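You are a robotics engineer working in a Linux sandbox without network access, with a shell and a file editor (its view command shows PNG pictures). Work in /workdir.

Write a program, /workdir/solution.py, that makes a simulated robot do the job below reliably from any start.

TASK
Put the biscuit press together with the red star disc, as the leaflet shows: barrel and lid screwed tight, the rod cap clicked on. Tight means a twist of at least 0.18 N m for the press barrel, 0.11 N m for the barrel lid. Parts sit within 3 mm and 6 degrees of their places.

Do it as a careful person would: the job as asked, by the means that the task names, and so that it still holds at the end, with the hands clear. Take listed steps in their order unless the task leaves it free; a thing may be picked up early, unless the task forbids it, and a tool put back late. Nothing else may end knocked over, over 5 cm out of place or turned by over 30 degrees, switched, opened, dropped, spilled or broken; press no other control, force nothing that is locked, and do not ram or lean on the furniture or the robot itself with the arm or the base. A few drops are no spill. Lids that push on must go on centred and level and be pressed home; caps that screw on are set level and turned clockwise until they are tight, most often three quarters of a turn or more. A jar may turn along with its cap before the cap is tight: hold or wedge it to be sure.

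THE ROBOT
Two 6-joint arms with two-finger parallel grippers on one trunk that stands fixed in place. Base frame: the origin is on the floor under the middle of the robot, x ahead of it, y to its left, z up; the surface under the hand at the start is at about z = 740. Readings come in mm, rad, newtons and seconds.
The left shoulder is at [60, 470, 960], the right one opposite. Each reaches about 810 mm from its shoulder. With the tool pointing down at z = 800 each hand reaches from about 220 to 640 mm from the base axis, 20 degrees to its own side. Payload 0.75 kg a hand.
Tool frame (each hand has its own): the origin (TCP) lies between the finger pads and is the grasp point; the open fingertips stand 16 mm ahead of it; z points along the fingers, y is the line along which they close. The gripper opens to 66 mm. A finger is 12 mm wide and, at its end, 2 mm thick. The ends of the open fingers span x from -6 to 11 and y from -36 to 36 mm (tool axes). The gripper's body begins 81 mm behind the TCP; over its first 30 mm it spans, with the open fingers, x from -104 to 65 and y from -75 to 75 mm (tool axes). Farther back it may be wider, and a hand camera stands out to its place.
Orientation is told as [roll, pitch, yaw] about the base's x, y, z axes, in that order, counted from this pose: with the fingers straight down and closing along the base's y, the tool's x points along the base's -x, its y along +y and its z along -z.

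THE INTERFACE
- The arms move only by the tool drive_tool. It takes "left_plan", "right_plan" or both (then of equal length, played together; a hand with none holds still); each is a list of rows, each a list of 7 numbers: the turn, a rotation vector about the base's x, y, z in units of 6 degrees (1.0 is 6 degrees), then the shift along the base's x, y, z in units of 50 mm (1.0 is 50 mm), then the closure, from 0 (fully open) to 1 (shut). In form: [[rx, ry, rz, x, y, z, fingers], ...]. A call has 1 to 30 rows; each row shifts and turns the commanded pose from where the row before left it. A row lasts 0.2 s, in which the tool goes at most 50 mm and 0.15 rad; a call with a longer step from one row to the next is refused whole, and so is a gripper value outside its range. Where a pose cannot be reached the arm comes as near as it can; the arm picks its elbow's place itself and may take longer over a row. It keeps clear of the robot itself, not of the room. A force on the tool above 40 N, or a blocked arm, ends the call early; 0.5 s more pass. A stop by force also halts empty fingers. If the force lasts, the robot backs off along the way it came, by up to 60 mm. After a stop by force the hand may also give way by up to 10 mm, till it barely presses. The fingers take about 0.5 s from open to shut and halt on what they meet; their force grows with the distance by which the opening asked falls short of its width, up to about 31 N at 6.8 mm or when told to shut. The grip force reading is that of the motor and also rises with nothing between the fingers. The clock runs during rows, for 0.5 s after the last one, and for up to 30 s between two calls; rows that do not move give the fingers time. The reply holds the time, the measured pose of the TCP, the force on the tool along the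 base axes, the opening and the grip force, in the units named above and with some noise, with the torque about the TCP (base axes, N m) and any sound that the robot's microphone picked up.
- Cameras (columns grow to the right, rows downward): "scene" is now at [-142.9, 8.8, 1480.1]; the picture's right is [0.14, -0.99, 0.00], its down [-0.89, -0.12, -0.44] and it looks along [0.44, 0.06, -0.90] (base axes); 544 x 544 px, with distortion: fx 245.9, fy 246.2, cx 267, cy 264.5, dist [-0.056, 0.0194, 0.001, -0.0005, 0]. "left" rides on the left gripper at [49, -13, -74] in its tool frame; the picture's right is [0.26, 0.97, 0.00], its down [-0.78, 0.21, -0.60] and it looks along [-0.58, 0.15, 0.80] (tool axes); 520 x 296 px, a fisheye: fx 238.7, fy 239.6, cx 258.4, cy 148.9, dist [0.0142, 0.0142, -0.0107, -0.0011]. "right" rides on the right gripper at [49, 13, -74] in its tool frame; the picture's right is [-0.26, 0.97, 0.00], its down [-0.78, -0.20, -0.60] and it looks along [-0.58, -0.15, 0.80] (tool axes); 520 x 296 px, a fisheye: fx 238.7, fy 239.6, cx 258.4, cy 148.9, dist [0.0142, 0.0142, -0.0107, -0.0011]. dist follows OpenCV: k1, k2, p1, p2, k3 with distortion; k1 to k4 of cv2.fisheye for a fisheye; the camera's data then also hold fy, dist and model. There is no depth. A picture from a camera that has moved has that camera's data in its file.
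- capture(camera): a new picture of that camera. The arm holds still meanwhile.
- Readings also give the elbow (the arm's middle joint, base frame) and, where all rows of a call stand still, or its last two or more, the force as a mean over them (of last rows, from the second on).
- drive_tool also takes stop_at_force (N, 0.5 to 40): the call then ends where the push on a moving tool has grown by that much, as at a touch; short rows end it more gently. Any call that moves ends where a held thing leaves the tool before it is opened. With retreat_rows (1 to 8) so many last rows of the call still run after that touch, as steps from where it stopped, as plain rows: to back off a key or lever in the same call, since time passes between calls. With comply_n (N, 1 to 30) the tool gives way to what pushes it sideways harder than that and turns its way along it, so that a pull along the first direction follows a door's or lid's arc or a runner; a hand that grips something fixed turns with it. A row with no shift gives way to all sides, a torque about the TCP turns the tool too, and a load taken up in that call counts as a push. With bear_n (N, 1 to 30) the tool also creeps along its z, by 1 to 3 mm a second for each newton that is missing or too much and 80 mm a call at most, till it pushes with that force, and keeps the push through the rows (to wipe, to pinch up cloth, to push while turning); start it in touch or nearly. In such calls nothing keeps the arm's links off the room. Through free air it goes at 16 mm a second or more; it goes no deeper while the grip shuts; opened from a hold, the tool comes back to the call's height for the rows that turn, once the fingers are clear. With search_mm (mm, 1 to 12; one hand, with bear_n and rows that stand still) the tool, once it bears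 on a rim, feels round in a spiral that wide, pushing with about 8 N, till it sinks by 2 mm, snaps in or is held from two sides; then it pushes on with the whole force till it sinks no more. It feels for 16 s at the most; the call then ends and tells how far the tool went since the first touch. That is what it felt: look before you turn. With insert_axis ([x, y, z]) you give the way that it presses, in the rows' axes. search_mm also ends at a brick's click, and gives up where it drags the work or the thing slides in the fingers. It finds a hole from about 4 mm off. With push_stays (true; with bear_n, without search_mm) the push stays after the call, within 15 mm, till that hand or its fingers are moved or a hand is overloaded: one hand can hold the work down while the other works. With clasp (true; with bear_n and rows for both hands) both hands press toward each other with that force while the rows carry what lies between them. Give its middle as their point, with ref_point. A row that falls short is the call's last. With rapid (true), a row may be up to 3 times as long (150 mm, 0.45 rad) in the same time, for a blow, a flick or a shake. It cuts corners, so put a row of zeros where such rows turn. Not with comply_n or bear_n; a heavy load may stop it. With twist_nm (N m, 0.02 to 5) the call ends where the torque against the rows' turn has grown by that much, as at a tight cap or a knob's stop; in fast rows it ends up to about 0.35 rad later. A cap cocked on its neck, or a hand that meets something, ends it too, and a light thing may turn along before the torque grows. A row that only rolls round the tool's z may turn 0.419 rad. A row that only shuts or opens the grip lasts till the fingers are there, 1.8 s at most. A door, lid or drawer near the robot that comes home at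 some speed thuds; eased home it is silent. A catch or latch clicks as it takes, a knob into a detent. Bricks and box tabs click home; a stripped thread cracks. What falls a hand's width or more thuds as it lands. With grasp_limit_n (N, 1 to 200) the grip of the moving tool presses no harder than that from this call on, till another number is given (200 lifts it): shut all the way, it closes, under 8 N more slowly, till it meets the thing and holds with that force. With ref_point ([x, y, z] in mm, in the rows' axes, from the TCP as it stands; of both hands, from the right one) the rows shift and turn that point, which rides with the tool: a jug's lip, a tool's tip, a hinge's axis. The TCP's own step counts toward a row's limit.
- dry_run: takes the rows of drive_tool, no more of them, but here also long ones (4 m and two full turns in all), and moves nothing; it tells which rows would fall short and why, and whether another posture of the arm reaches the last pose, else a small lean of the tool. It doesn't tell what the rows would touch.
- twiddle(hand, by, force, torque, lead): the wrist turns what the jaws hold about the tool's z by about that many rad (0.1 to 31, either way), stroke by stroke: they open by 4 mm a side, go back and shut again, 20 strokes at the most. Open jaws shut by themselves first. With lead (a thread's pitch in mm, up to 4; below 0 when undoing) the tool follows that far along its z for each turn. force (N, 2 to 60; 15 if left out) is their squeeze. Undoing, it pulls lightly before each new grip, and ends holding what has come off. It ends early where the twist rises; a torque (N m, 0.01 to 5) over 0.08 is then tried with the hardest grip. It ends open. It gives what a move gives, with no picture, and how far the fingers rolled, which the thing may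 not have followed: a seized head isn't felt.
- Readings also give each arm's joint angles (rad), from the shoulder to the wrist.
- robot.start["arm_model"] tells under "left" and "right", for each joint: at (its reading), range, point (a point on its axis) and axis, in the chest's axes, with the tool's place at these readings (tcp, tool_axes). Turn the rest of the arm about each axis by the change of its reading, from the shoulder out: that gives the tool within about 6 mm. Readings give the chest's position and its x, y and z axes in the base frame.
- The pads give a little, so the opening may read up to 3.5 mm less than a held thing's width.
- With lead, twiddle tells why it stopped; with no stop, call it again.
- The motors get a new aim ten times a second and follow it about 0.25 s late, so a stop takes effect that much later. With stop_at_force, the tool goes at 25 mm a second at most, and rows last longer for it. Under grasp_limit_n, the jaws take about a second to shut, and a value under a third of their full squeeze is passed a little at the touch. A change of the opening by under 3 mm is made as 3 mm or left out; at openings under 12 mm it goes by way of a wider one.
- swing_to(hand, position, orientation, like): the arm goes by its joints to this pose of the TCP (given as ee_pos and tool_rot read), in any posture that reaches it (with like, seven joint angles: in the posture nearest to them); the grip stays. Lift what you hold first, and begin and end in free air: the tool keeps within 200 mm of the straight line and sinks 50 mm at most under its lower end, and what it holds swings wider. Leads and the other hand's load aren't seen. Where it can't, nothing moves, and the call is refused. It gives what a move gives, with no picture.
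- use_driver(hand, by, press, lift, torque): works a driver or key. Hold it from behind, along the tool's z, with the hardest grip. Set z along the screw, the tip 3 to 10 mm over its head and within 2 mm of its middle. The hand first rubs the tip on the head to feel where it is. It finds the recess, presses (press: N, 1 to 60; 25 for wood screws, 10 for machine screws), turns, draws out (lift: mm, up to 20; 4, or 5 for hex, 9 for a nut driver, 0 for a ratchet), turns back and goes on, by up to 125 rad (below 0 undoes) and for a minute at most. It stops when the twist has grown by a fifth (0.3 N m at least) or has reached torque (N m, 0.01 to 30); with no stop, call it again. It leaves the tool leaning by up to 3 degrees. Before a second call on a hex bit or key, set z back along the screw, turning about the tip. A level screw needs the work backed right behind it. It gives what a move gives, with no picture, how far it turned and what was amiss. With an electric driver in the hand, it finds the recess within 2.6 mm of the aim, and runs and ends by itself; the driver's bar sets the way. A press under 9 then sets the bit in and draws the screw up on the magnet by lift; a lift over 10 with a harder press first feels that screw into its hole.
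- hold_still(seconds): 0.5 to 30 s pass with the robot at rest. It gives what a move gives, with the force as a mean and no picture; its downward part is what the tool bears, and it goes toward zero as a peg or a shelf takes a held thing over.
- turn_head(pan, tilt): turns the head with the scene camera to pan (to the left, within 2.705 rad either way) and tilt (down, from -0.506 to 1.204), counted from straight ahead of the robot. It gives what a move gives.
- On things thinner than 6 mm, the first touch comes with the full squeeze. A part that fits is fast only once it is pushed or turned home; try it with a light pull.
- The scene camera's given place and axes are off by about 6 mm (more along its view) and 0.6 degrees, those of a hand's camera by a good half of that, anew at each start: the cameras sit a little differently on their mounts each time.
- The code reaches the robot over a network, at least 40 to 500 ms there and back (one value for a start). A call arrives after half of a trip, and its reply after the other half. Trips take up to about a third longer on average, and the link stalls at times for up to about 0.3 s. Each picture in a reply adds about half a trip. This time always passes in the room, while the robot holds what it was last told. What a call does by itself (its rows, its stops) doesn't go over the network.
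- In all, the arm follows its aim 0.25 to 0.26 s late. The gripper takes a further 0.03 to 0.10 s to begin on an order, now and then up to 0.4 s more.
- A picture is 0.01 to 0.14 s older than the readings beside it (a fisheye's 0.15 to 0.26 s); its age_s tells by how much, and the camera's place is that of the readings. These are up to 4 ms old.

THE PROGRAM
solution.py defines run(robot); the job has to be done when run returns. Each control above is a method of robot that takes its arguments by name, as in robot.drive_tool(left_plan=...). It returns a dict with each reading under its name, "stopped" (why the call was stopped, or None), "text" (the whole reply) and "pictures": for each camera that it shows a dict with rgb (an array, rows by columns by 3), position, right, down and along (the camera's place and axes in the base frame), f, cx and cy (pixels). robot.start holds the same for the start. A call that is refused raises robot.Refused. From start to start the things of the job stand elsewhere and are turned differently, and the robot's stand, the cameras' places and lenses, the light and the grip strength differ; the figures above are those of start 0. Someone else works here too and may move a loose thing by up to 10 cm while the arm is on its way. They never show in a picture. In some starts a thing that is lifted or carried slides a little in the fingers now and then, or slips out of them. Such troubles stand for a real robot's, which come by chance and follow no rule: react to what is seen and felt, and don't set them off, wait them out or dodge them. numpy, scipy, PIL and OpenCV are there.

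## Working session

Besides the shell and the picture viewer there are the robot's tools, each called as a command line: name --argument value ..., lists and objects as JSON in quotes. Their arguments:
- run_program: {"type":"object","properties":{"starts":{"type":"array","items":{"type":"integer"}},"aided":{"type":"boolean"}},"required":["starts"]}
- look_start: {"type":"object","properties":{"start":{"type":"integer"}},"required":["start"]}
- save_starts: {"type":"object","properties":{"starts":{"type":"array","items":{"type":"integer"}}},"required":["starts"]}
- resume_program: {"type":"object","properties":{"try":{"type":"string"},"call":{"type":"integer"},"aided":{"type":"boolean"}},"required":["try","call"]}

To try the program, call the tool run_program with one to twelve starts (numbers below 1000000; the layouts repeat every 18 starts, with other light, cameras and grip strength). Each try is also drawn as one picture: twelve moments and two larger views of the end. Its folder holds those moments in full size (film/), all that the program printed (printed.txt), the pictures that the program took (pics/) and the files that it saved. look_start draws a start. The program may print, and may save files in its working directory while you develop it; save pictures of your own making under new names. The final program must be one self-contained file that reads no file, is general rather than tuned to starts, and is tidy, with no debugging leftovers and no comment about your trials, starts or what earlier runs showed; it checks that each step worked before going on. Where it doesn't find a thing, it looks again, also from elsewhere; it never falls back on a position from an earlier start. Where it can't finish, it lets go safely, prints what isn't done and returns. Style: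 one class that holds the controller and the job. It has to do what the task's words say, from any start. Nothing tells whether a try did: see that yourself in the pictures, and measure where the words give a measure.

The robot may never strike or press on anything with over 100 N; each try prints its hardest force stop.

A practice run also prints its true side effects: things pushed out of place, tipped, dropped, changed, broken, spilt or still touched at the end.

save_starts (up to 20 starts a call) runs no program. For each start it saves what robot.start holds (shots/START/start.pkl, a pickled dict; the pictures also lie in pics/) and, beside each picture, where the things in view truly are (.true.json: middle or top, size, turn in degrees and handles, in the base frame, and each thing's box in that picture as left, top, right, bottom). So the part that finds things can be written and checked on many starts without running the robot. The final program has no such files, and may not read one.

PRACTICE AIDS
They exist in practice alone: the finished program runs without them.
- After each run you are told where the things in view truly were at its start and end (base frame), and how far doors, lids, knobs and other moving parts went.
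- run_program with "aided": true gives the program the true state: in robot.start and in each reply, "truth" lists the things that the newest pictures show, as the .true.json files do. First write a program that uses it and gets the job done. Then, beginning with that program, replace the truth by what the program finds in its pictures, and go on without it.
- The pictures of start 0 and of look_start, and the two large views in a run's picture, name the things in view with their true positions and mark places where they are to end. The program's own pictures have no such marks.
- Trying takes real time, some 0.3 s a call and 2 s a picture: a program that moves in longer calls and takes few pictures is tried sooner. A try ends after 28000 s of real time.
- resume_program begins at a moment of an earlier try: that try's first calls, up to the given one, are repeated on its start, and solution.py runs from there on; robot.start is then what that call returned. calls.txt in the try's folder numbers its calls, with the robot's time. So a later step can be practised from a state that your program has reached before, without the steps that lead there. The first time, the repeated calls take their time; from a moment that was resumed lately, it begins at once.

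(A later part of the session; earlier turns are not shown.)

```bash
cd /workdir && cat src/c_find.py src/d_motion.py
```

```text
    # ---- Finding

    def map_table(self):
        """Finds the leaflet, and the table between it and the boards, in the scene camera's picture."""
        picture = develop(self.robot.capture(camera="scene")["pictures"]["scene"])
        pixels = project(picture, carry(inverse(picture.given), GROUND))
        classes = colour_classes(picture, table_colour(picture))
        taken = blur(sample(classes["table"] * (picture.smooth[..., 0] < 240), pixels), 4) < 0.5
        taken = cv2.morphologyEx(taken.astype(np.uint8), cv2.MORPH_CLOSE, np.ones((7, 7)))
        self.bare_table = 1 - grown(cv2.morphologyEx(taken, cv2.MORPH_OPEN, np.ones((61, 61))), 2)
        paper = sample(classes["white"], pixels)
        grid = np.stack(np.meshgrid(*[np.arange(-260, 261, CELL)] * 2, [0], indexing="ij"), -1)[:, :, 0]
        best = (0.5, None)
        for yaw in np.arange(-30, 31, 2) * DEG:
            depth, side, _ = np.moveaxis(grid @ turn(yaw * UP), -1, 0)
            low, side = (depth > 0) & (depth < 40), np.abs(side)
            zones = [(1.0, low & (side < 205)), (-0.7, (depth < 0) & (depth > -20) & (side < 205)),
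                     (0.3, low & (side > 180) & (side < 210)), (-0.6, low & (side > 215) & (side < 245))]
            merit = cv2.filter2D(paper, -1, sum(weight * zone / zone.sum() for weight, zone in zones),
                                 borderType=cv2.BORDER_CONSTANT)
            foot = GROUND.reshape(-1, 3)[merit.argmax()]
            best = max(best, (merit.max(), pose(turn(yaw * UP), foot)), key=lambda option: option[0])
        if best[1] is not None:
            self.put("leaflet", None, best[1], np.diag([18, 12, 3, 1 * DEG, 1 * DEG, 2 * DEG])**2)

    def open_ground(self):
        """The mask of the ground that is within reach and not behind the leaflet."""
        mask = np.min([spacing_from(arm.shoulder) for arm in self.arms.values()], 0) < 720
        if "leaflet" in self.bodies:
            depth, side, _ = np.moveaxis(carry(inverse(self.where("leaflet")), GROUND), -1, 0)
            mask &= (depth < 30) | (np.abs(side) > 200 + 0.15 * depth)
        return mask

    def colours(self, picture):
        if picture.classes is None:
            if picture.hand not in self.table_colours:
                self.table_colours[picture.hand] = table_colour(picture)
            picture.classes = colour_classes(picture, self.table_colours[picture.hand])
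        return picture.classes

    def unclaimed(self, picture, name):
        """The mask of the pixels that show neither a hand nor another part."""
        pieces = [corners for corners, _ in self.blockers(name, picture.camera, picture.hand)[1]]
        for other in (self.bodies.keys() & PROFILES.keys()) - {name}:
            pieces += part_pieces(other, self.relative(other, picture.camera)[0])
        return 1 - grown(cover(picture, pieces), 1)

    def candidates(self, picture, free, name):
        """Points on the sight lines to the patches that may be a part's mark, the likeliest first."""
        mark, classes, points = MARKS[name], self.colours(picture), GROUND + 18 * UP
        pixels = project(picture, carry(inverse(self.where(picture.camera)), points))
        colour, radius, around = mark.colour, mark.radius, classes["table"] + classes["wood"]
        if name == "grip":
            colour, radius, around = "hole", 4, 0.45 * classes["wood"]
        patch, around = (sample(plan * free.astype(np.float32), pixels, cv2.BORDER_CONSTANT)
                         for plan in (classes[colour], around))
        response = blur(patch, 0.55 * radius) - blur(patch, 1.3 * radius)
        response *= ramp(blur(around, 2 * radius), 0.15, 0.4) * self.open_ground() * in_picture(picture, pixels)
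        peaks = (response > 0.08) & (response == cv2.dilate(response, np.ones((9, 9))))
        return points[peaks][np.argsort(-response[peaks])[:4]]

    def evidence(self, picture, free, name, fit):
        """How well a fit and the picture explain each other; nothing if the colours are wrong."""
        if (fit is None or fit.merit < 0.35
                or in_picture(picture, project(picture, carry(fit.pose, SKINS[name]))).mean() < 0.8):
            return 0
        mark, classes = MARKS[name], self.colours(picture)
        patch = cover(picture, [carry(fit.pose, drum(mark.radius, mark.low, mark.high))]) > 0
        whole = cover(picture, part_pieces(name, fit.pose))
        around = grown(whole, 5) > grown(whole, 2)
        own, ground = classes[mark.colour], classes["table"] + classes["wood"]
        if (free[whole > 0].mean() < 0.75 or ground[around].mean() < 0.33
                or (own * free)[patch].mean() < mark.share or name == "cap" and own[around].mean() > 0.25):
            return 0
        facing = (fit.normals @ circle(1, 0)[:6, :2].T)**4
        if (fit.support @ facing / facing.sum(0)).min() < 0.66 * fit.score and name != "rod":
            return 0  # it is borne out by edges of one direction only
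        drawn = np.zeros_like(whole)
        drawn[tuple(fit.pixels.round().astype(int).T[::-1])] = 1
        edges = picture.edges * grown(whole, 2) * free
        explained = (edges * grown(drawn, 1)).sum() / edges.sum()
        upright = (self.where(picture.camera) @ fit.pose)[2, 2] > np.cos(10 * DEG)
        return (fit.merit + 0.04 * upright) * fit.count / (fit.count + 30) * (0.4 + explained)

    def detect(self, picture, name, least=LEAST_EVIDENCE):
        """Looks all over a picture for a part that lies loose, in any way that it may lie."""
        mark, camera, free = MARKS[name], self.where(picture.camera), self.unclaimed(picture, name)
        height = mark.high if name == "grip" else (mark.low + mark.high) / 2
        spread = slack(5, 5, 3 if len(mark.tilts) == 1 else 8, height)
        best = None
        for point in self.candidates(picture, free, name):
            ray = unit(point - camera[:3, 3])
            for axis in resting_axes(mark.tilts):
                guess = pose(align(UP, axis)) @ shift(z=-height)
                rise = BOARD_Z - carry(guess, SKINS[name])[:, 2].min() - camera[2, 3]
                guess = shift(*(camera[:3, 3] + ray * rise / ray[2])) @ guess
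                along = np.r_[ray @ guess[:3, :3], 0, 0, 0]
                fit = self.match(picture, name, inverse(camera) @ guess, spread + 12**2 * np.outer(along, along))
                evidence = self.evidence(picture, free, name, fit)
                if evidence > least:
                    best, least = fit, evidence
            if best and least > SURE_EVIDENCE:
                break
        self.last_fit = best
        if best:
            self.enter(picture, name, best)
            self.bodies[name].evidence = least
        return best is not None

    def enter(self, picture, name, fit):
        """Takes in a part that was detected, afresh unless it lies as it was thought to."""
        found = self.where(picture.camera) @ fit.pose
        if name in self.bodies and self.bodies[name].parent is None:
            known = self.where(name)
            if np.linalg.norm((found - known)[:3, 3]) < 40 and angle(found[:3, 2], known[:3, 2]) < 12 * DEG:
                spin = pose(align(known[:3, 2], found[:3, 2]) @ known[:3, :3], found[:3, 3])
                change = adjoint(inverse(found) @ spin)
                fit.pose, fit.information = fit.pose @ inverse(found) @ spin, change.T @ fit.information @ change
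                if self.fuse(picture, name, fit):
                    return
                found = spin
        self.put(name, None, found, slack(60, 60, 30), STANDING if name == "racked rod" else None)
        self.fuse(picture, name, fit)
        self.settle(name)

    def scan(self, hand, names):
        """Checks the named parts in a new picture, and looks for better places for those in doubt."""
        picture = self.take_picture(hand)
        for name in [name for name in names if name in self.bodies]:
            fit = self.track(picture, name)
            evidence = self.evidence(picture, self.unclaimed(picture, name), name, fit)
            if evidence > LEAST_EVIDENCE and self.fuse(picture, name, fit):
                self.bodies[name].evidence = max(evidence, self.bodies[name].evidence) + 0.05
        for name in names:
            if self.certainty(name) < SURE_EVIDENCE:
                self.detect(picture, name, max(self.certainty(name), LEAST_EVIDENCE))
        if "leaflet" in self.bodies:
            free = 1 - grown(1 - self.unclaimed(picture, "leaflet"), 4)
            picture.maps = [maps * free for maps in picture.maps]
            self.sight_edges(picture, "leaflet", 5, 2 * DEG)

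    def certainty(self, name):
        return self.bodies[name].evidence if name in self.bodies else 0

    def settle(self, name):
        """Tells the filter that a part rests on the table or a board; the ring and the rod stand upright."""
        part = self.where(name)
        floor, doubt = {"ring": (TABLE_Z, 1), "racked rod": (BOARD_Z, 1)}.get(name, (BOARD_Z + 5 * ("disc" in name), 5))
        resting = shift(z=floor - carry(part, SKINS[name])[:, 2].min()) @ part
        row = np.r_[part[2, :3], 0, 0, 0] / doubt
        information = np.outer(row, row)
        if len(MARKS[name].tilts) == 1 and part[2, 2] > np.cos(12 * DEG):
            resting = pose(align(part[:3, 2], UP) @ part[:3, :3], (*part[:2, 3], floor))
            information[3:5, 3:5] += np.eye(2) / (0.4 * doubt * DEG)**2
        self.correct(name, None, resting, information)

    def overviews(self):
        """Brings the hands in turn to poses from which they overlook the table."""
        for x, y, lean in SURVEY:
            for hand in HANDS:
                side = np.sign(self.arms[hand].shoulder[1])
                tool = pose(turn([0, -lean * DEG, 0]) @ TOOL_DOWN, (x, y * side, 1000))
                q, cost = self.rate_poses(hand, tool[None, None], OPEN, self.obstacles(hand, other_arm=False))
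                if np.isfinite(cost[0]) and not self.riders(hand):
                    self.make_room(hand, tool[:3, 3])
                    self.set_fingers(hand, OPEN)
                    self.travel(hand, q[0])
                    yield hand

    def survey(self):
        """Calibrates the cameras, maps the table and finds the parts."""
        for hand in HANDS:
            self.set_fingers(hand, OPEN)
            self.sight_edges(self.take_picture(hand), hand, 0.25, 0.2 * DEG)
            self.swing_by_robot(hand, self.home(hand))
        self.map_table()
        for count, hand in enumerate(self.overviews()):
            self.scan(hand, AT_THE_START)
            if count >= 3 and min(map(self.certainty, AT_THE_START)) > LEAST_EVIDENCE + 0.05:
                break

    def views_of(self, point, distances):
        """Brings a free hand to look down on a point from several sides."""
        free = [hand for hand in HANDS if not self.riders(hand)]
        hand = min(free, key=lambda side: np.linalg.norm(self.where(side)[:3, 3] - point))
        self.make_room(hand, point)
        x, y, _ = self.arms[hand].shoulder - point
        for aside in (0, 55 * DEG, -55 * DEG):
            if self.watch(hand, point, np.arctan2(y, x) + aside, 2, distances, (0, 12, 24)):
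                yield hand

    def find_loose(self, name):
        """Looks for a part round its last place, and then all over the table."""
        views = self.overviews()
        self.base_placed &= name != self.base
        if name in self.bodies:
            self.attach(name, None)
            self.bodies[name].play = STANDING if name == "racked rod" else free_play(name)
            views = chain(self.views_of(np.r_[self.middle(name)[:2], BOARD_Z], (290, 330)), views)
        for hand in views:
            self.scan(hand, [name])
            if self.certainty(name) > GOOD_EVIDENCE:
                return
        if not self.certainty(name):
            raise RuntimeError(f"the {name} can't be found")

    def seat(self, name, local, doubt):
        """Tells the filter that a part is on the press, at a pose whose height is known to `doubt`."""
        self.put(name, self.base, local, 6 * SEATS[name].play + slack(0, doubt, 0), SEATS[name].play)
        self.bodies[name].evidence = SURE_EVIDENCE

    def find_on_press(self, name):
        """Looks for a part on the press: where it should be, else wherever it may have come to rest there."""
        if name == "disc":  # its edges hardly show down in the ring, so it is checked by colour and by touch
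            self.seat(name, shift(z=20), 0.3)
            return True
        body = self.bodies[name]
        guesses = [(body.local, LEAST_SCORE + 0.05)] if body.parent == self.base else []
        guesses += [(shift(z=z), GOOD_SCORE) for z in np.arange(SEATS[name].low + 3, SEATS[name].entry + 8, 9)]
        point, last = carry(self.where(self.base) @ guesses[0][0], UP[None] * HEIGHT[name] / 2)[0], self.where(name)
        near = [hand for hand in HANDS if np.linalg.norm(self.where(hand + " camera")[:3, 3] - point) < 270]
        near.sort(key=lambda hand: np.linalg.norm(self.where(hand)[:3, 3] - point))
        press_seen = False
        for hand in chain(near, self.views_of(point, (190, 220, 250))):
            picture, fits = self.take_picture(hand), []
            press_seen |= bool(self.observe(picture, self.base))
            for guess, least in guesses:
                self.seat(name, guess, 2.5)
                fit = self.track(picture, name)
                if fit and fit.count > 50 and fit.score > least:
                    fits.append((fit.merit - least, guess, fit))
                    if least < GOOD_SCORE and fit.score > GOOD_SCORE + 0.05:
                        break
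            if fits and press_seen:
                _, guess, fit = max(fits, key=lambda option: option[0])
                self.seat(name, guess, 2.5)
                if self.fuse(picture, name, fit):
                    return True
            self.put(name, None, last, free_play(name))
        if not press_seen:
            self.doubt(self.base, "has gone")
        return False

    def locate(self, name):
        """Looks for a part unless its place is well known."""
        if self.certainty(name) > GOOD_EVIDENCE:
            return
        near = name in SEATS and name in self.bodies and np.linalg.norm(self.relative(name, self.base)[0][:2, 3]) < 40
        if not (near and self.find_on_press(name)):
            self.find_loose(name)

    def doubt(self, name, trouble):
        """Gives up on the present attempt; the part will be looked for in the next."""
        self.bodies[name].evidence = 0
        raise RuntimeError(f"the {name} {trouble}")

    def free_spot(self, radius, cost, ignore):
        """The spot of least cost among those with bare table all round; the ignored parts are about to move."""
        bare = self.bare_table.copy()
        for name in (self.bodies.keys() & PROFILES.keys()) - set(ignore):
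            shadow = (carry(self.where(name), SKINS[name]) - GROUND[0, 0])[:, 1::-1] / CELL
            cv2.fillConvexPoly(bare, cv2.convexHull(shadow.astype(np.int32)), 0)
        room = CELL * cv2.distanceTransform(np.pad(bare, 1), cv2.DIST_L2, 5)[1:-1, 1:-1]
        cost = cost + 3 * np.maximum(radius + 30 - room, 0) + 20 * np.maximum(radius + 12 - room, 0)
        return GROUND.reshape(-1, 3)[cost.argmin()]

    # ---- Motion

    def send(self, hand, rows):
        for first in range(0, len(rows), 30):
            self.read(self.robot.drive_tool(**{hand + "_plan": rows[first:first + 30]}))
            if self.reply["stopped"]:
                break
        return self.reply["stopped"]

    def aim_along(self, hand, aims):
        """Moves the joints' aims through the given ones, a row for each."""
        arm = self.arms[hand]
        poses = forward(arm.shoulder, np.array([arm.aim, *aims]))
        rows = []
        for a, b in zip(poses, poses[1:]):
            spin, step = turn_vector(b[:3, :3] @ a[:3, :3].T), b[:3, 3] - a[:3, 3]
            count = int(max(np.linalg.norm(spin) / 0.145, np.linalg.norm(step) / 48)) + 1
            rows += [[*(spin / (6 * DEG * count)).tolist(), *(step / (50 * count)).tolist(), arm.closure]] * count
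        stopped = self.send(hand, rows)
        arm.aim = arm.q + arm.bias if stopped else aims[-1]
        return stopped

    def drive(self, hand, path, touching=False, load=0.0):
        """Leads the joints along a path of readings, aiming ahead by what their friction takes up.

        In free air the aim returns to the middle of the dead band at the end, so the arm can't creep.
        """
        arm = self.arms[hand]
        path = np.vstack([arm.q, path])
        bands = dead_band(arm.shoulder, path)
        leads = [np.clip(arm.aim - arm.q - arm.bias, -bands[0], bands[0])]
        for step, band in zip(np.diff(path, axis=0), bands[1:]):
            leads.append(np.where(np.abs(step) > 2e-4, np.sign(step) * band, leads[-1]))
        aims = list(path + arm.bias + np.array([leads[1], *leads[1:]]) + load)
        aims += [aims[-1]] * 2 + [aims[-1] if touching else path[-1] + arm.bias]
        stopped = self.aim_along(hand, aims)
        if not stopped and not touching:
            lag = aims[-2] - arm.q
            moved = (np.abs(arm.q - path[0]) > 2e-3) & ((arm.q - path[0]) * leads[-1] > 0)
            bias = lag - np.where(moved, leads[-1], np.clip(lag - arm.bias, -bands[-1], bands[-1]))
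            gain = np.where(moved & (np.abs(path[-1] - path[0]).max() < 0.15), 0.4, 1)
            bias = arm.bias + gain * (bias - arm.bias)
            arm.bias = np.clip(bias, SAG - 0.035, SAG + 0.035)
            arm.aim = arm.aim + arm.bias - bias
        return stopped

    def relax(self, hand):
        """Takes the load off a hand that presses on something."""
        arm = self.arms[hand]
        self.aim_along(hand, np.linspace(arm.aim, arm.q + arm.bias, 4)[1:])

    def rates(self, hand, point):
        """3 x 6: how a point that rides with the tool moves for a turn of each joint."""
        return (adjoint(shift(*-point)) @ self.frame(hand)[1][:, self.arms[hand].at][:, :6])[:3]

    def share(self, hand, point):
        """How far each joint's aim must lead it for a push of one newton straight down at a point."""
        return -self.rates(hand, point)[2] * 1e-3 / STIFFNESS

    def push(self, hand):
        return self.reply[hand + "_ft_force"][2]

    def press(self, hand, point, force, lowest):
        """Presses straight down at a point, each joint by its share, until the tool sinks to a height."""
        arm = self.arms[hand]
        share = self.share(hand, point)
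        for _ in range(12):
            missing = force - self.push(hand)
            if missing < 0.1 * force or self.where(hand)[2, 3] < lowest:
                break
            aim = arm.aim + share * min(missing, 10 if self.push(hand) < 18 else 5)
            if self.aim_along(hand, [(arm.aim + aim) / 2] + [aim] * 4):
                break

    def postures(self, hand, tools):
        """The joint readings (..., 2, 6) that bring the tool to true poses, and how well they suit."""
        arm = self.arms[hand]
        true = solve_arm(arm.shoulder, tools)
        q = true - arm.error[:6]
        wrist = tools[..., :3, 3] - HAND_LENGTH * tools[..., :3, 2] - arm.shoulder
        span = np.linalg.norm(wrist, axis=-1)[..., None]
        room = np.minimum(q - JOINT_LOW, JOINT_HIGH - q).min(-1)
        bend = np.abs(true[..., 4])
        cost = (np.maximum(span - 550, 0) / 25)**2 + (np.maximum(0.5 - bend, 0) / 0.15)**2
        cost += (np.maximum(0.35 - room, 0) / 0.2)**2 + 0.25 * np.maximum(np.abs(q[..., 3]) - 1, 0)**2
        cramped = np.linalg.norm(wrist[..., :2], axis=-1)[..., None] < 170
        return q, np.where((span > 597) | (room < 0.06) | (bend < 0.12) | cramped, np.inf, cost)

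    def nearest_posture(self, hand, tool, near):
        both = self.postures(hand, tool)[0]
        both += 2 * np.pi * np.round((near - both) / (2 * np.pi))
        return both[np.abs(both - near).sum(1).argmin()]

    def line(self, hand, target, speed=10.0, touching=False, load=0.0):
        """Moves the tool straight to a true pose, by `speed` mm a row."""
        arm, start = self.arms[hand], self.where(hand)
        gap = difference(start, target)
        count = int(max(np.linalg.norm(gap[:3]), 100 * np.linalg.norm(gap[3:])) / speed) + 1
        path = [arm.q]
        for share in np.arange(1, count + 1) / count:
            path.append(self.nearest_posture(hand, start @ nudge(share * gap), path[-1] + arm.error[6:])
                        - arm.error[6:])
        return self.drive(hand, np.clip(path[1:], JOINT_LOW, JOINT_HIGH), touching, load)

    def trim(self, hand, target, point, tolerance, height_weight=0.4):
        """Takes out what is left between tool and target at a point of the tool, by few joints."""
        arm = self.arms[hand]
        weights = np.array([1, 1, height_weight, 25, 25, 8])
        for _ in range(8):
            tool, twists = self.frame(hand)
            here, there = carry(tool, point[None])[0], carry(target, point[None])[0]
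            gap = weights * np.r_[there - here, turn_vector(target[:3, :3] @ tool[:3, :3].T)]
            if np.linalg.norm(gap[:2]) < tolerance and np.linalg.norm(gap[2:]) < tolerance + 0.5:
                return
            rates = weights[:, None] * (adjoint(shift(*-here)) @ twists[:, arm.at][:, :6])
            for joints in ([3, 4], [0, 3, 4, 5], [0, 1, 3, 4, 5], [0, 2, 3, 4, 5], list(range(6))):
                step = np.zeros(6)
                step[joints] = np.linalg.lstsq(rates[:, joints], gap, rcond=None)[0]
                left = gap - rates @ step
                if np.linalg.norm(left[:2]) < tolerance / 2 and np.linalg.norm(left[2:]) < tolerance + 0.3:
                    break
            step *= np.abs(step) > 7e-4
            self.drive(hand, np.clip(arm.q + step * min(1, 0.1 / (np.abs(step).max() + 1e-9)),
                                     JOINT_LOW, JOINT_HIGH))

    def swing(self, hand, q):
        """Goes by the joints; the robot's own swing takes the wrist through its straight posture."""
        arm = self.arms[hand]
        path = np.linspace(arm.q, q, int(np.abs(q - arm.q).max() / 0.06) + 2)[1:]
        straight = np.flatnonzero(np.abs(path[:, 4]) < 0.15)
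        if len(straight):
            if straight[0]:
                self.drive(hand, path[:straight[0]])
            last = min(straight[-1] + 1, len(path) - 1)
            for i in [*range(straight[0] + 6, last, 6), last]:
                self.swing_by_robot(hand, path[i])
            path = path[last:]
        return self.drive(hand, path)

    def swing_by_robot(self, hand, q):
        arm = self.arms[hand]
        q = q + arm.bias
        tool = forward(arm.shoulder, q)
        orientation = Rotation.from_matrix(tool[:3, :3] @ TOOL_DOWN).as_euler("xyz")
        self.read(self.robot.swing_to(hand=hand, position=tool[:3, 3].tolist(), orientation=orientation.tolist(),
                                      like=np.insert(q * arm.signs, 2, 0).tolist()))
        arm.aim = q

    def set_fingers(self, hand, width):
        arm, closure = self.arms[hand], float(np.clip(1 - width / OPEN, 0, 1))
        if closure != arm.closure:
            arm.closure = closure
            self.send(hand, [[0.0] * 6 + [closure]] * 3)
```

```bash
cd /workdir && cat src/e_plan.py src/g_steps.py src/x_dev.py
```

```text
    # ---- Planning

    def obstacles(self, hand, ignore=(), other_arm=True, drop=0.0):
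        """Points on everything that a hand has to keep clear of; the other hand is about to go down by `drop`."""
        ignore = {hand, *self.riders(hand), *ignore}
        points = [carry(self.where(name), SKINS[name]) for name, body in self.bodies.items()
                  if name in SKINS and not {name, body.parent} & ignore]
        points.append(np.linspace((PLATE_X, -600, PLATE_Z), (PLATE_X, 600, PLATE_Z), 120))
        if other_arm:
            arm = self.arms[OTHER[hand]]
            for corners in hand_pieces(arm.width):
                edges = np.linspace(corners[:, None], corners[None], 5).reshape(-1, 3)
                edges = carry(self.where(OTHER[hand]), np.unique(edges.round(), axis=0))
                points += [edges - UP * depth for depth in np.linspace(0, drop, 1 + int(np.ceil(drop / 35)))]
            elbow, wrist, _, _ = links(arm.shoulder, arm.q)
            points += [np.linspace(elbow, wrist, 10) + 45 * way for way in np.vstack([np.eye(3), -np.eye(3)])]
        return np.vstack(points)

    def clearance(self, tools, width, points, load=None, floor=BOARD_Z):
        """The least gap at each tool pose; the hand's body has to keep 10 mm more than the fingers."""
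        pieces = hand_pieces(width) + ([] if load is None else [load])
        gaps = np.full(len(tools), 60.0)
        for i, corners in enumerate(pieces):
            extra = 10 if 2 <= i < 2 + len(HAND_BOXES) else 0
            placed = carry(tools, corners)
            gaps = np.minimum(gaps, placed[..., 2].min(1) - (BOARD_Z if extra else floor) - extra)
            gaps = np.minimum(gaps, np.maximum(placed[..., 0] - PLATE_X, placed[..., 2] - PLATE_Z).min(1) - 10)
            planes = np.unique(ConvexHull(corners).equations.round(3), axis=0).astype(np.float32)
            for k in np.flatnonzero(gaps > -5):
                near = points[((points > placed[k].min(0) - 40) & (points < placed[k].max(0) + 40)).all(1)]
                if len(near):
                    local = (near - tools[k, :3, 3]) @ tools[k, :3, :3]
                    gaps[k] = min(gaps[k], (local @ planes[:, :3].T + planes[:, 3]).max(1).min() - extra)
        return gaps

    def load(self, hand):
        for name in self.riders(hand):
            return carry(self.bodies[name].local, drum(RADIUS[name], 0, HEIGHT[name]))

    def home(self, hand):
        side = np.sign(self.arms[hand].shoulder[1])
        return np.array([-side * 0.5, -0.55, 2.1, 0.0, 1.45, 0.0])

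    def route(self, hand, goal):
        """The postures on a way to a goal that is clear of everything known, or None."""
        arm = self.arms[hand]
        points, load = self.obstacles(hand), self.load(hand)

        def gaps(path):
            return self.clearance(forward(arm.shoulder, path + arm.error[:6]), arm.width, points, load)

        def raised(q, rise):
            tool = forward(arm.shoulder, q + arm.error[:6])
            inward = unit((arm.shoulder - tool[:3, 3]) * (1, 1, 0))
            lifted = self.nearest_posture(hand, shift(*(rise * (UP + 0.35 * inward))) @ tool, q)
            return np.clip(lifted, JOINT_LOW, JOINT_HIGH)

        routes = [[]] + [route for rise in (40, 90, 150) for route in (
            [raised(arm.q, rise)], [raised(goal, rise)], [raised(arm.q, rise), raised(goal, rise)])]
        for _ in range(40):
            middle = raised(arm.q + (goal - arm.q) * self.random.random(6), 80)
            middle[:3] += (self.home(hand) - middle)[:3] * self.random.random(3)
            routes.append([raised(arm.q, 60 * self.random.random()), middle,
                           raised(goal, 60 * self.random.random())])
        ends = gaps(np.array([arm.q, goal]))
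        best = (-np.inf, None)
        for route in routes:
            stops = [arm.q, *route, goal]
            path = np.vstack([np.linspace(a, b, int(np.abs((b - a) * (3, 3, 3, 1.5, 1.5, 1)).max() / 0.12) + 2)
                              for a, b in zip(stops, stops[1:])])
            tips = forward(arm.shoulder, path)[:, :3, 3]
            needed = np.minimum(np.min([ends[i] - 1 + 0.15 * np.linalg.norm(tips - tips[-i], axis=1)
                                        for i in (0, 1)], axis=0), 20)
            best = max(best, ((gaps(path) - needed).min(), stops[1:]), key=lambda option: option[0])
            if best[0] > 0:
                break
        return best[1] if best[0] > -10 else None

    def follow(self, hand, route):
        if route is None:
            raise RuntimeError(f"there is no clear way for the {hand} hand")
        for q in route:
            if self.swing(hand, q):
                raise RuntimeError(f"the {hand} arm was stopped on its way")

    def travel(self, hand, goal):
        self.follow(hand, self.route(hand, goal))

    def park(self, hand):
        if np.abs(self.arms[hand].q - self.home(hand))[:3].max() > 0.1:
            self.travel(hand, np.r_[self.home(hand)[:5], np.clip(self.arms[hand].q[5], -0.5, 0.5)])

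    def make_room(self, hand, point):
        other = OTHER[hand]
        if np.linalg.norm((self.where(other)[:3, 3] - point)[:2]) < 330:
            self.park(other)

    def rate_poses(self, hand, stages, width, points, floor=BOARD_Z):
        """Costs of short moves, each given as its tool poses (stage, move, 4, 4), and their first postures."""
        q, cost = self.postures(hand, stages)
        cost = cost.max(0) + np.where(np.abs(np.diff(q, axis=0)).max((0, 3), initial=0) > 1.2, np.inf, 0)
        cost += 0.1 * np.abs(q[0] - self.arms[hand].q)[..., 3:].sum(-1)
        q, cost = q[0, np.arange(len(cost)), cost.argmin(1)], cost.min(1)
        for tools in stages[::-1]:
            live = np.flatnonzero(np.isfinite(cost))
            gaps = self.clearance(tools[live], width, points, floor=floor)
            cost[live] += np.where(gaps < 0, np.inf, 4 * np.exp(-np.abs(gaps) / 4)) / len(stages)
        return q, cost

    def watch(self, hand, target, bearing, weight, distances=(135, 165, 200, 250), leans=(10, 22, 34, 46, 58),
              drop=0.0):
        """Brings a hand's camera to look at a point from about a bearing, past the other hand; False if it can't."""
        way, lean, distance = (grid.ravel() for grid in np.meshgrid(
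            np.arange(0, 360, 12) * DEG, np.array(leans) * DEG, distances))
        camera = self.bodies[hand + " camera"].local[:3, 3]
        sight = unit([-0.45, -camera[1] / 110, 0.89])
        rotation = turn(way[:, None] * UP) @ TOOL_DOWN @ turn(lean[:, None] * (0, -1, 0))
        tools = pose(rotation, target) @ pose(position=-camera - distance[:, None] * sight)
        eyes = carry(tools, camera[None])[:, 0]
        q, cost = self.rate_poses(hand, tools[None], OPEN + 24, self.obstacles(hand, drop=drop))
        cost += (distance / 110)**2 + ((lean - np.mean(leans) * DEG) / (25 * DEG))**2
        cost += 20 * (eyes[:, 0] < PLATE_X + 10)
        cost += weight * angle((eyes - target)[:, :2], (np.cos(bearing), np.sin(bearing)))**2
        for corners in hand_pieces(self.arms[OTHER[hand]].width)[2:]:
            cost += 20 * behind_piece(carry(self.where(OTHER[hand]), corners), eyes, target, 8)
        self.set_fingers(hand, OPEN)
        for _ in range(4):
            best = cost.argmin()
            route = self.route(hand, q[best]) if np.isfinite(cost[best]) else None
            if route is not None:
                self.follow(hand, route)
                return True
            cost[np.linalg.norm(eyes - eyes[best], axis=1) < 50] = np.inf
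        return False

    # ---- The job

    def place_press(self):
        """Stands the ring, with what is on it, where both hands reach well above it, unless it is about there."""
        name = self.base
        if not self.holder(name):
            self.locate(name)
        if self.base_placed:
            return
        cost = np.max([spacing_from(arm.shoulder) for arm in self.arms.values()], 0)
        cost += 3 * np.maximum(310 - GROUND[..., 0], 0)
        site = shift(*self.free_spot(RADIUS[name], cost, self.stack() + sum(map(self.riders, HANDS), [])))
        miss = inverse(site) @ self.where(name)
        self.trace('site', site[:3, 3], miss[:3, 3])
        if self.holder(name) or np.linalg.norm(miss[:2, 3]) > 25 or miss[2, 2] < np.cos(4 * DEG):
            way = [shift(z=30) @ site, site]
            self.set_down(self.take(name, way), name, way)
        part = self.where(name)
        upright = pose(align(part[:3, 2], UP) @ part[:3, :3], (*part[:2, 3], TABLE_Z))
        self.correct(name, None, upright, np.diag([0, 0, 1 / 0.3, 1 / (0.2 * DEG), 1 / (0.2 * DEG), 0])**2)
        self.bodies[name].play, self.base_placed = STANDING, True

    def fit_disc(self):
        """The disc is let fall from inside the ring's mouth. Then its colour is checked, and its height is felt."""
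        if hand := self.bring("disc"):
            self.feed(hand, "disc", None, 40, 1.8, 0.6)
            self.let_go(hand, "ring", opening=8)
        self.seat("disc", shift(z=20), 0.3)
        hand = self.approach("ring", [OVER_THE_DISC], [])
        above, picture = self.where(hand), self.take_picture(hand)
        face = cover(picture, [carry(self.relative("disc", picture.camera)[0], circle(20, 8))]) > 0
        self.trace('red', self.colours(picture)["red"][face].mean())
        if self.colours(picture)["red"][face].mean() < 0.3:
            self.find_loose("disc")
            raise RuntimeError("the disc isn't in the ring")
        self.line(hand, shift(z=-24) @ above, speed=2.5, touching=True)
        self.relax(hand)
        aslant = above[2, 3] - self.where(hand)[2, 3] < 18.5
        self.trace('felt', 49 - above[2, 3] + self.where(hand)[2, 3], self.true("disc", "ring"))
        self.line(hand, above, speed=5)
        if aslant:
            self.free_disc(hand)
        self.let_go(hand, None, opening=OPEN)
        if aslant:
            raise RuntimeError("the disc stands aslant in the ring")

    def free_disc(self, hand):
        """Lifts the low side of a wedged disc: the shut fingertips stroke up its hole's wall, to each side in turn."""
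        self.set_fingers(hand, 0)
        for way in circle(1, 0)[self.random.integers(3)::3]:
            self.look(hand, ["ring"])
            above = self.grasp_target("ring", Record(tool=self.where(hand), hold=OVER_THE_DISC, lean=0.0))
            self.trim(hand, shift(z=-6) @ above, OVER_THE_DISC.point, 1.2)
            for aside, depth in ((0, 23), (7, 23), (14, 12), (10, 0)):
                self.line(hand, shift(*aside * way - depth * UP) @ above, speed=2.5)
                self.trace('stroke', self.where(hand)[:3, 3] - above[:3, 3] + 49 * UP, self.true("disc", "ring"))
            self.loosen("ring", slack(6, 0, 0))

    def fit_barrel(self):
        if hand := self.bring("barrel"):
            self.feed(hand, "barrel", None, 40, 3, 0.8)
            self.lower(hand, "barrel", None, 33)
            self.release(hand, "barrel", 35)
        self.screw("barrel", 0.28, 28)
        self.merge(["ring", "disc", "barrel"], "open press")

    def fit_piston(self):
        """The piston is a push fit. It is started here, and the rod pushes it home."""
        if hand := self.bring("piston"):
            self.feed(hand, "piston", None, 128, 6, 0.7, 28)
            self.lower(hand, "piston", None, 111, 28)
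            self.release(hand, "piston", self.height_of("piston"), opening=6)

    def fit_rod(self):
        if "rod" not in self.bodies:
            self.locate("racked rod")
            hand = self.approach("racked rod", HOLDS["rod"][:1], self.way_in("rod"))
            self.put("socket", None, self.where("racked rod"), STANDING)
            self.merge(["racked rod"], "rod")
            self.lift(hand, "rod")
        if hand := self.bring("rod"):
            self.feed(hand, "rod", "piston", self.height_of("piston") + 38, 7, 1.0, 12)
            self.lower(hand, "rod", None, 31, 28)
            self.seat("piston", shift(z=np.clip(self.height_of("rod") - 13, 28, self.height_of("piston"))), 0.5)
            self.release(hand, "rod", 41)
        del self.bodies["piston"]

    def fit_lid(self):
        """The lid's hole passes the rod's tip and then its shoulder before the lid meets the barrel."""
        if hand := self.bring("lid"):
            self.feed(hand, "lid", "rod", 187, 7, 0.8)
            self.lower(hand, "lid", "rod", 159)
            self.feed(hand, "lid", "rod", 153, 7, 0.6)
            self.lower(hand, "lid", None, 133)
            self.feed(hand, "lid", None, 128, 2.5, 0.8)
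            self.lower(hand, "lid", None, 121)
            self.release(hand, "lid", 124, back=70)
        self.screw("lid", 0.2, 116)
        self.merge(["open press", "lid"], "closed press")
        self.put("rod", self.base, shift(z=41), slack(0.3, 1, 0.2), slack(0.1, 0.4, 0.06))

    def fit_grip(self):
        if hand := self.bring("grip"):
            self.feed(hand, "grip", "rod", 200, 6, 0.6, 10)
            self.lower(hand, "grip", "rod", 165, 10)
            self.release(hand, "grip", 167)
        self.merge(["rod", "grip"], "plunger")
        self.snapped = False

    def fit_cap(self):
        """The cap is pressed on as it is held; if the fingers slide before it snaps, their tips press on its top."""
        if hand := self.bring("cap"):
            self.feed(hand, "cap", "plunger", 200, 4, 0.5)
            self.lower(hand, "cap", "plunger", 191)
            self.snap_on(hand, (10, 15, 20), 4)
            self.release(hand, "cap", 192)
        if not self.snapped:
            self.seat("cap", shift(z=192.5), 1)
            hand = self.approach("cap", [OVER_THE_CAP], [])
            self.set_fingers(hand, 0)
            self.line(hand, shift(z=-9) @ self.where(hand), speed=2, touching=True)
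            self.snap_on(hand, (12, 18, 24, 29, 33), 7)
            self.release(hand, "cap", 192, opening=OPEN)
        if not self.snapped:
            raise RuntimeError("the cap wasn't heard to click")

    def snap_on(self, hand, forces, travel):
        lowest = self.where(hand)[2, 3] - travel
        for force in forces:
            if not self.snapped:
                self.press(hand, self.level(200, "plunger")[:3, 3], force, lowest)
                self.trace('snap_on', force, self.where(hand)[2, 3] - lowest, self.reply[hand + "_ft_force"], self.true("cap", "ring"))

    def persist(self, step):
        """Tries a step again and again, each time from where things have got to; returns what is amiss, if anything."""
        for _ in range(ATTEMPTS):
            try:
                return step()
            except Exception as trouble:
                self.trace('SETBACK', step.__name__, trouble)
                amiss = str(trouble)
        return amiss

    def stand_clear(self):
        """Puts down whatever is still held and takes the hands away."""
        for hand in HANDS:
            for name in self.riders(hand):
                if self.entered(name):
                    self.let_go(hand, self.base)
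                else:
                    self.check_hold(hand, name)
                    self.restage(name, [])
        for hand in sorted(HANDS, key=lambda side: -self.where(side)[2, 3]):
            self.park(hand)

    def assemble(self):
        steps = {"find the parts": self.survey, "put in the red disc": self.fit_disc,
                 "screw in the barrel": self.fit_barrel, "put in the piston": self.fit_piston,
                 "put in the rod": self.fit_rod, "screw on the lid": self.fit_lid,
                 "put on the grip": self.fit_grip, "click on the cap": self.fit_cap}
        for count, step in enumerate(steps.values()):
            if amiss := self.persist(step):
                print(f"Stopped because {amiss}. Not done: {', '.join(list(steps)[count:])}.")
                break
            self.trace('CHECKPOINT', step.__name__)
        if amiss := self.persist(self.stand_clear):
            print(f"The hands may not be clear, because {amiss}.")


import pickle, time, copy, traceback
np.set_printoptions(precision=1, suppress=True, linewidth=220)
TN = {'biscuit press foot ring': 'ring', 'red star disc': 'disc', 'piston': 'piston', 'press barrel': 'barrel', 'barrel lid': 'lid', 'wooden palm grip': 'grip', 'rod cap': 'cap', 'plunger rod': 'rod', 'leaflet': 'leaflet', 'yellow round disc': 'yellow disc', 'blue flower disc': 'blue disc'}


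LOG = open('log.txt', 'w', buffering=1)


def note(*a):
    print(*a, file=LOG)


class Spy:
    def __init__(s, robot):
        s.robot, s.n, s.start, s.Refused, s.truth, s.calls = robot, 0, robot.start, robot.Refused, {}, []
        s.note(robot.start)

    def note(s, r):
        for t in r.get('truth') or []:
            if t['name'] in TN: s.truth[TN[t['name']]] = t

    def __getattr__(s, k):
        def f(**kw):
            s.n += 1
            r = getattr(s.robot, k)(**kw); s.note(r)
            s.calls.append((s.n, k, kw, {a: b for a, b in r.items() if a != 'pictures'}))
            if r.get('stopped'): note(f'  #{s.n} {k} STOPPED', r['stopped'], '|', r['text'][:200].replace('\n', ' '))
            for line in r.get('text', '').split('\n'):
                if any(w in line.lower() for w in ('sound', 'heard', 'click', 'thud', 'crack')): note(f'  #{s.n} SOUND', line[:200])
            return r
        return f


class Dev(PressAssembler):
    def __init__(s, robot):
        s.views, s.states, s.t0, s.points = [], [], time.time(), {}
        super().__init__(Spy(robot))

    def say(s, *a):
        note(f'#{s.robot.n} t{s.reply["time"]:.0f}', *[round(float(x), 2) if isinstance(x, float) else x for x in a])

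    def trace(s, *a):
        if a[0] == 'CHECKPOINT':
            s.compare(*([n for n in s.bodies if n in PROFILES] if a[1] == 'survey' else s.stack())); s.checkpoint(a[1])
        else: s.flush(); s.say(*a)
        if a[0] == 'SETBACK' and type(a[2]) is not RuntimeError: note('ODD', traceback.format_exc())
        if a[0] == 'SETBACK': s.points[f'setback{s.robot.n}'] = (s.robot.n, s.snapshot())

    def restage(s, name, places):
        s.say('RESTAGE', name); super().restage(name, places)

    def find_loose(s, name):
        s.say('FIND', name); super().find_loose(name)

    def sight_edges(s, picture, name, *a):
        super().sight_edges(picture, name, *a)
        if s.last_fit is not None: s.fits.append((name, s.last_fit.score > GOOD_SCORE, s.last_fit, np.zeros(6)))

    def find_on_press(s, name):
        r = super().find_on_press(name); f = s.last_fit
        if f is not None: s.fits.append((name, r, f, np.zeros(6)))
        s.flush(); return r

    def plan_grasp(s, name, holds, places, part=None):
        p = super().plan_grasp(name, holds, places, part)
        if getattr(s, 'loud', 0): s.say('plan', name, p.hand, f'cost {p.cost:.1f} lean {p.lean / DEG:.0f} h {p.hold.height} w {p.width}', p.q)
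        return p

    def approach(s, *a):
        s.loud = True
        try: return super().approach(*a)
        finally: s.loud = False

    def grip(s, hand, name):
        d = s.relative(name, hand)[0]; hold = s.arms[hand].hold
        s.say('grip', name, 'at', carry(d, hold.height * UP[None])[0] - hold.point, 'axis', d[:3, 2] / DEG)
        try: super().grip(hand, name)
        finally: s.say('   width', s.arms[hand].width, s.reply[hand + '_grasp_force'])

    def detect(s, picture, name, least=LEAST_EVIDENCE):
        r = super().detect(picture, name, least)
        if r:
            s.fits.append((name, r, s.last_fit, np.zeros(6))); s.say('detected', name, '%.2f' % s.bodies[name].evidence, s.where(name)[:3, 3], 'tilt %.0f' % (angle(s.where(name)[:3, 2], UP) / DEG))
        return r

    def true(s, *names):
        return [(n, t['centre'], t['tilt'], t['yaw']) for n in names for t in [s.robot.truth.get(n)] if t]

    def snapshot(s):
        return copy.deepcopy({k: v for k, v in s.__dict__.items() if k not in ('robot', 'points', 'views', 'states', 'last_fit', 'reply', 'pic', 'fits', 'bare_table')})

    def take_picture(s, hand, shot=None):
        s.flush()
        p = super().take_picture(hand, shot); s.pic, s.fits = p, []
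        s.states.append(dict(n=s.robot.n, hand=hand, state=s.snapshot(), shot={k: v for k, v in vars(p).items() if k not in ('smooth', 'maps', 'given', 'hand', 'camera', 'edges', 'classes', 'red', 'filtered')}, truth=dict(s.robot.truth), fits=s.fits))
        return p

    def observe(s, picture, name):
        before = s.relative(name, picture.camera)[0]
        r = super().observe(picture, name); f = s.last_fit
        if f is not None:
            d = difference(before @ shift(z=HEIGHT[name] / 2), f.pose @ shift(z=HEIGHT[name] / 2))
            s.fits.append((name, r, f, d))
        return r

    def flush(s):
        if getattr(s, 'pic', None) is None or not s.fits: return
        s.say(s.pic.hand[0], ' | '.join(f"{n}{'' if r else '?' if r is None else '!'} {f.score:.2f}/{f.count} d{np.linalg.norm(d[:3]):.1f},{np.linalg.norm(d[3:5]) / DEG:.1f} s{getattr(f, 'surprise', 0):.0f}" for n, r, f, d in s.fits))
        s.pic = None

    def look(s, *a, **k):
        r = super().look(*a, **k); s.flush(); return r

    def compare(s, *names):
        for n in names:
            T = s.where(n); t = s.robot.truth.get({'racked rod': 'rod', 'open press': 'ring', 'closed press': 'ring', 'plunger': 'rod'}.get(n, n))
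            rel = inverse(s.where(s.base)) @ T if s.base in s.bodies else T
            s.say('   ', n, 'est', carry(T, UP[None] * HEIGHT[n] / 2)[0], 'tilt %.1f' % (angle(T[:3, 2], UP) / DEG), 'rel', rel[:3, 3], 'true', t and (t['centre'], t['tilt'], t['yaw']))

    def checkpoint(s, tag):
        s.flush(); s.say('CHECKPOINT', tag); s.points[tag] = (s.robot.n, s.snapshot())

    @classmethod
    def resume(cls, robot, folder, tag=None, n=None):
        s = cls.__new__(cls); L = pickle.load(open(f'/workdir/runs/{folder}/log.pkl', 'rb'))
        s.views, s.states, s.t0, s.points = [], [], time.time(), {}
        k, state = L['points'][tag] if tag else (n, next((x['state'] for x in L['states'] if x['n'] == n), L['end']))
        s.__dict__.update(state); s.t0 = time.time(); s.robot = Spy(robot); s.robot.n = k
        s.bare_table = L['maps']; s.read(robot.start)
        for a in s.arms.values():
            if getattr(a, 'hold', None): a.hold = next((h for h in sum(HOLDS.values(), []) if (h.radius, h.height, h.leans) == (a.hold.radius, a.hold.height, a.hold.leans)), a.hold)
        return s

    def done(s):
        s.flush()
        pickle.dump(dict(states=s.states, calls=s.robot.calls, end=s.snapshot(), points=s.points, maps=s.bare_table), open('log.pkl', 'wb'))
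        note('real', round(time.time() - s.t0), 'cpu', round(time.process_time()), 'pics', len(s.states), 'errors', {h: (a.error[:6] / DEG).round(1).tolist() for h, a in s.arms.items()})
```

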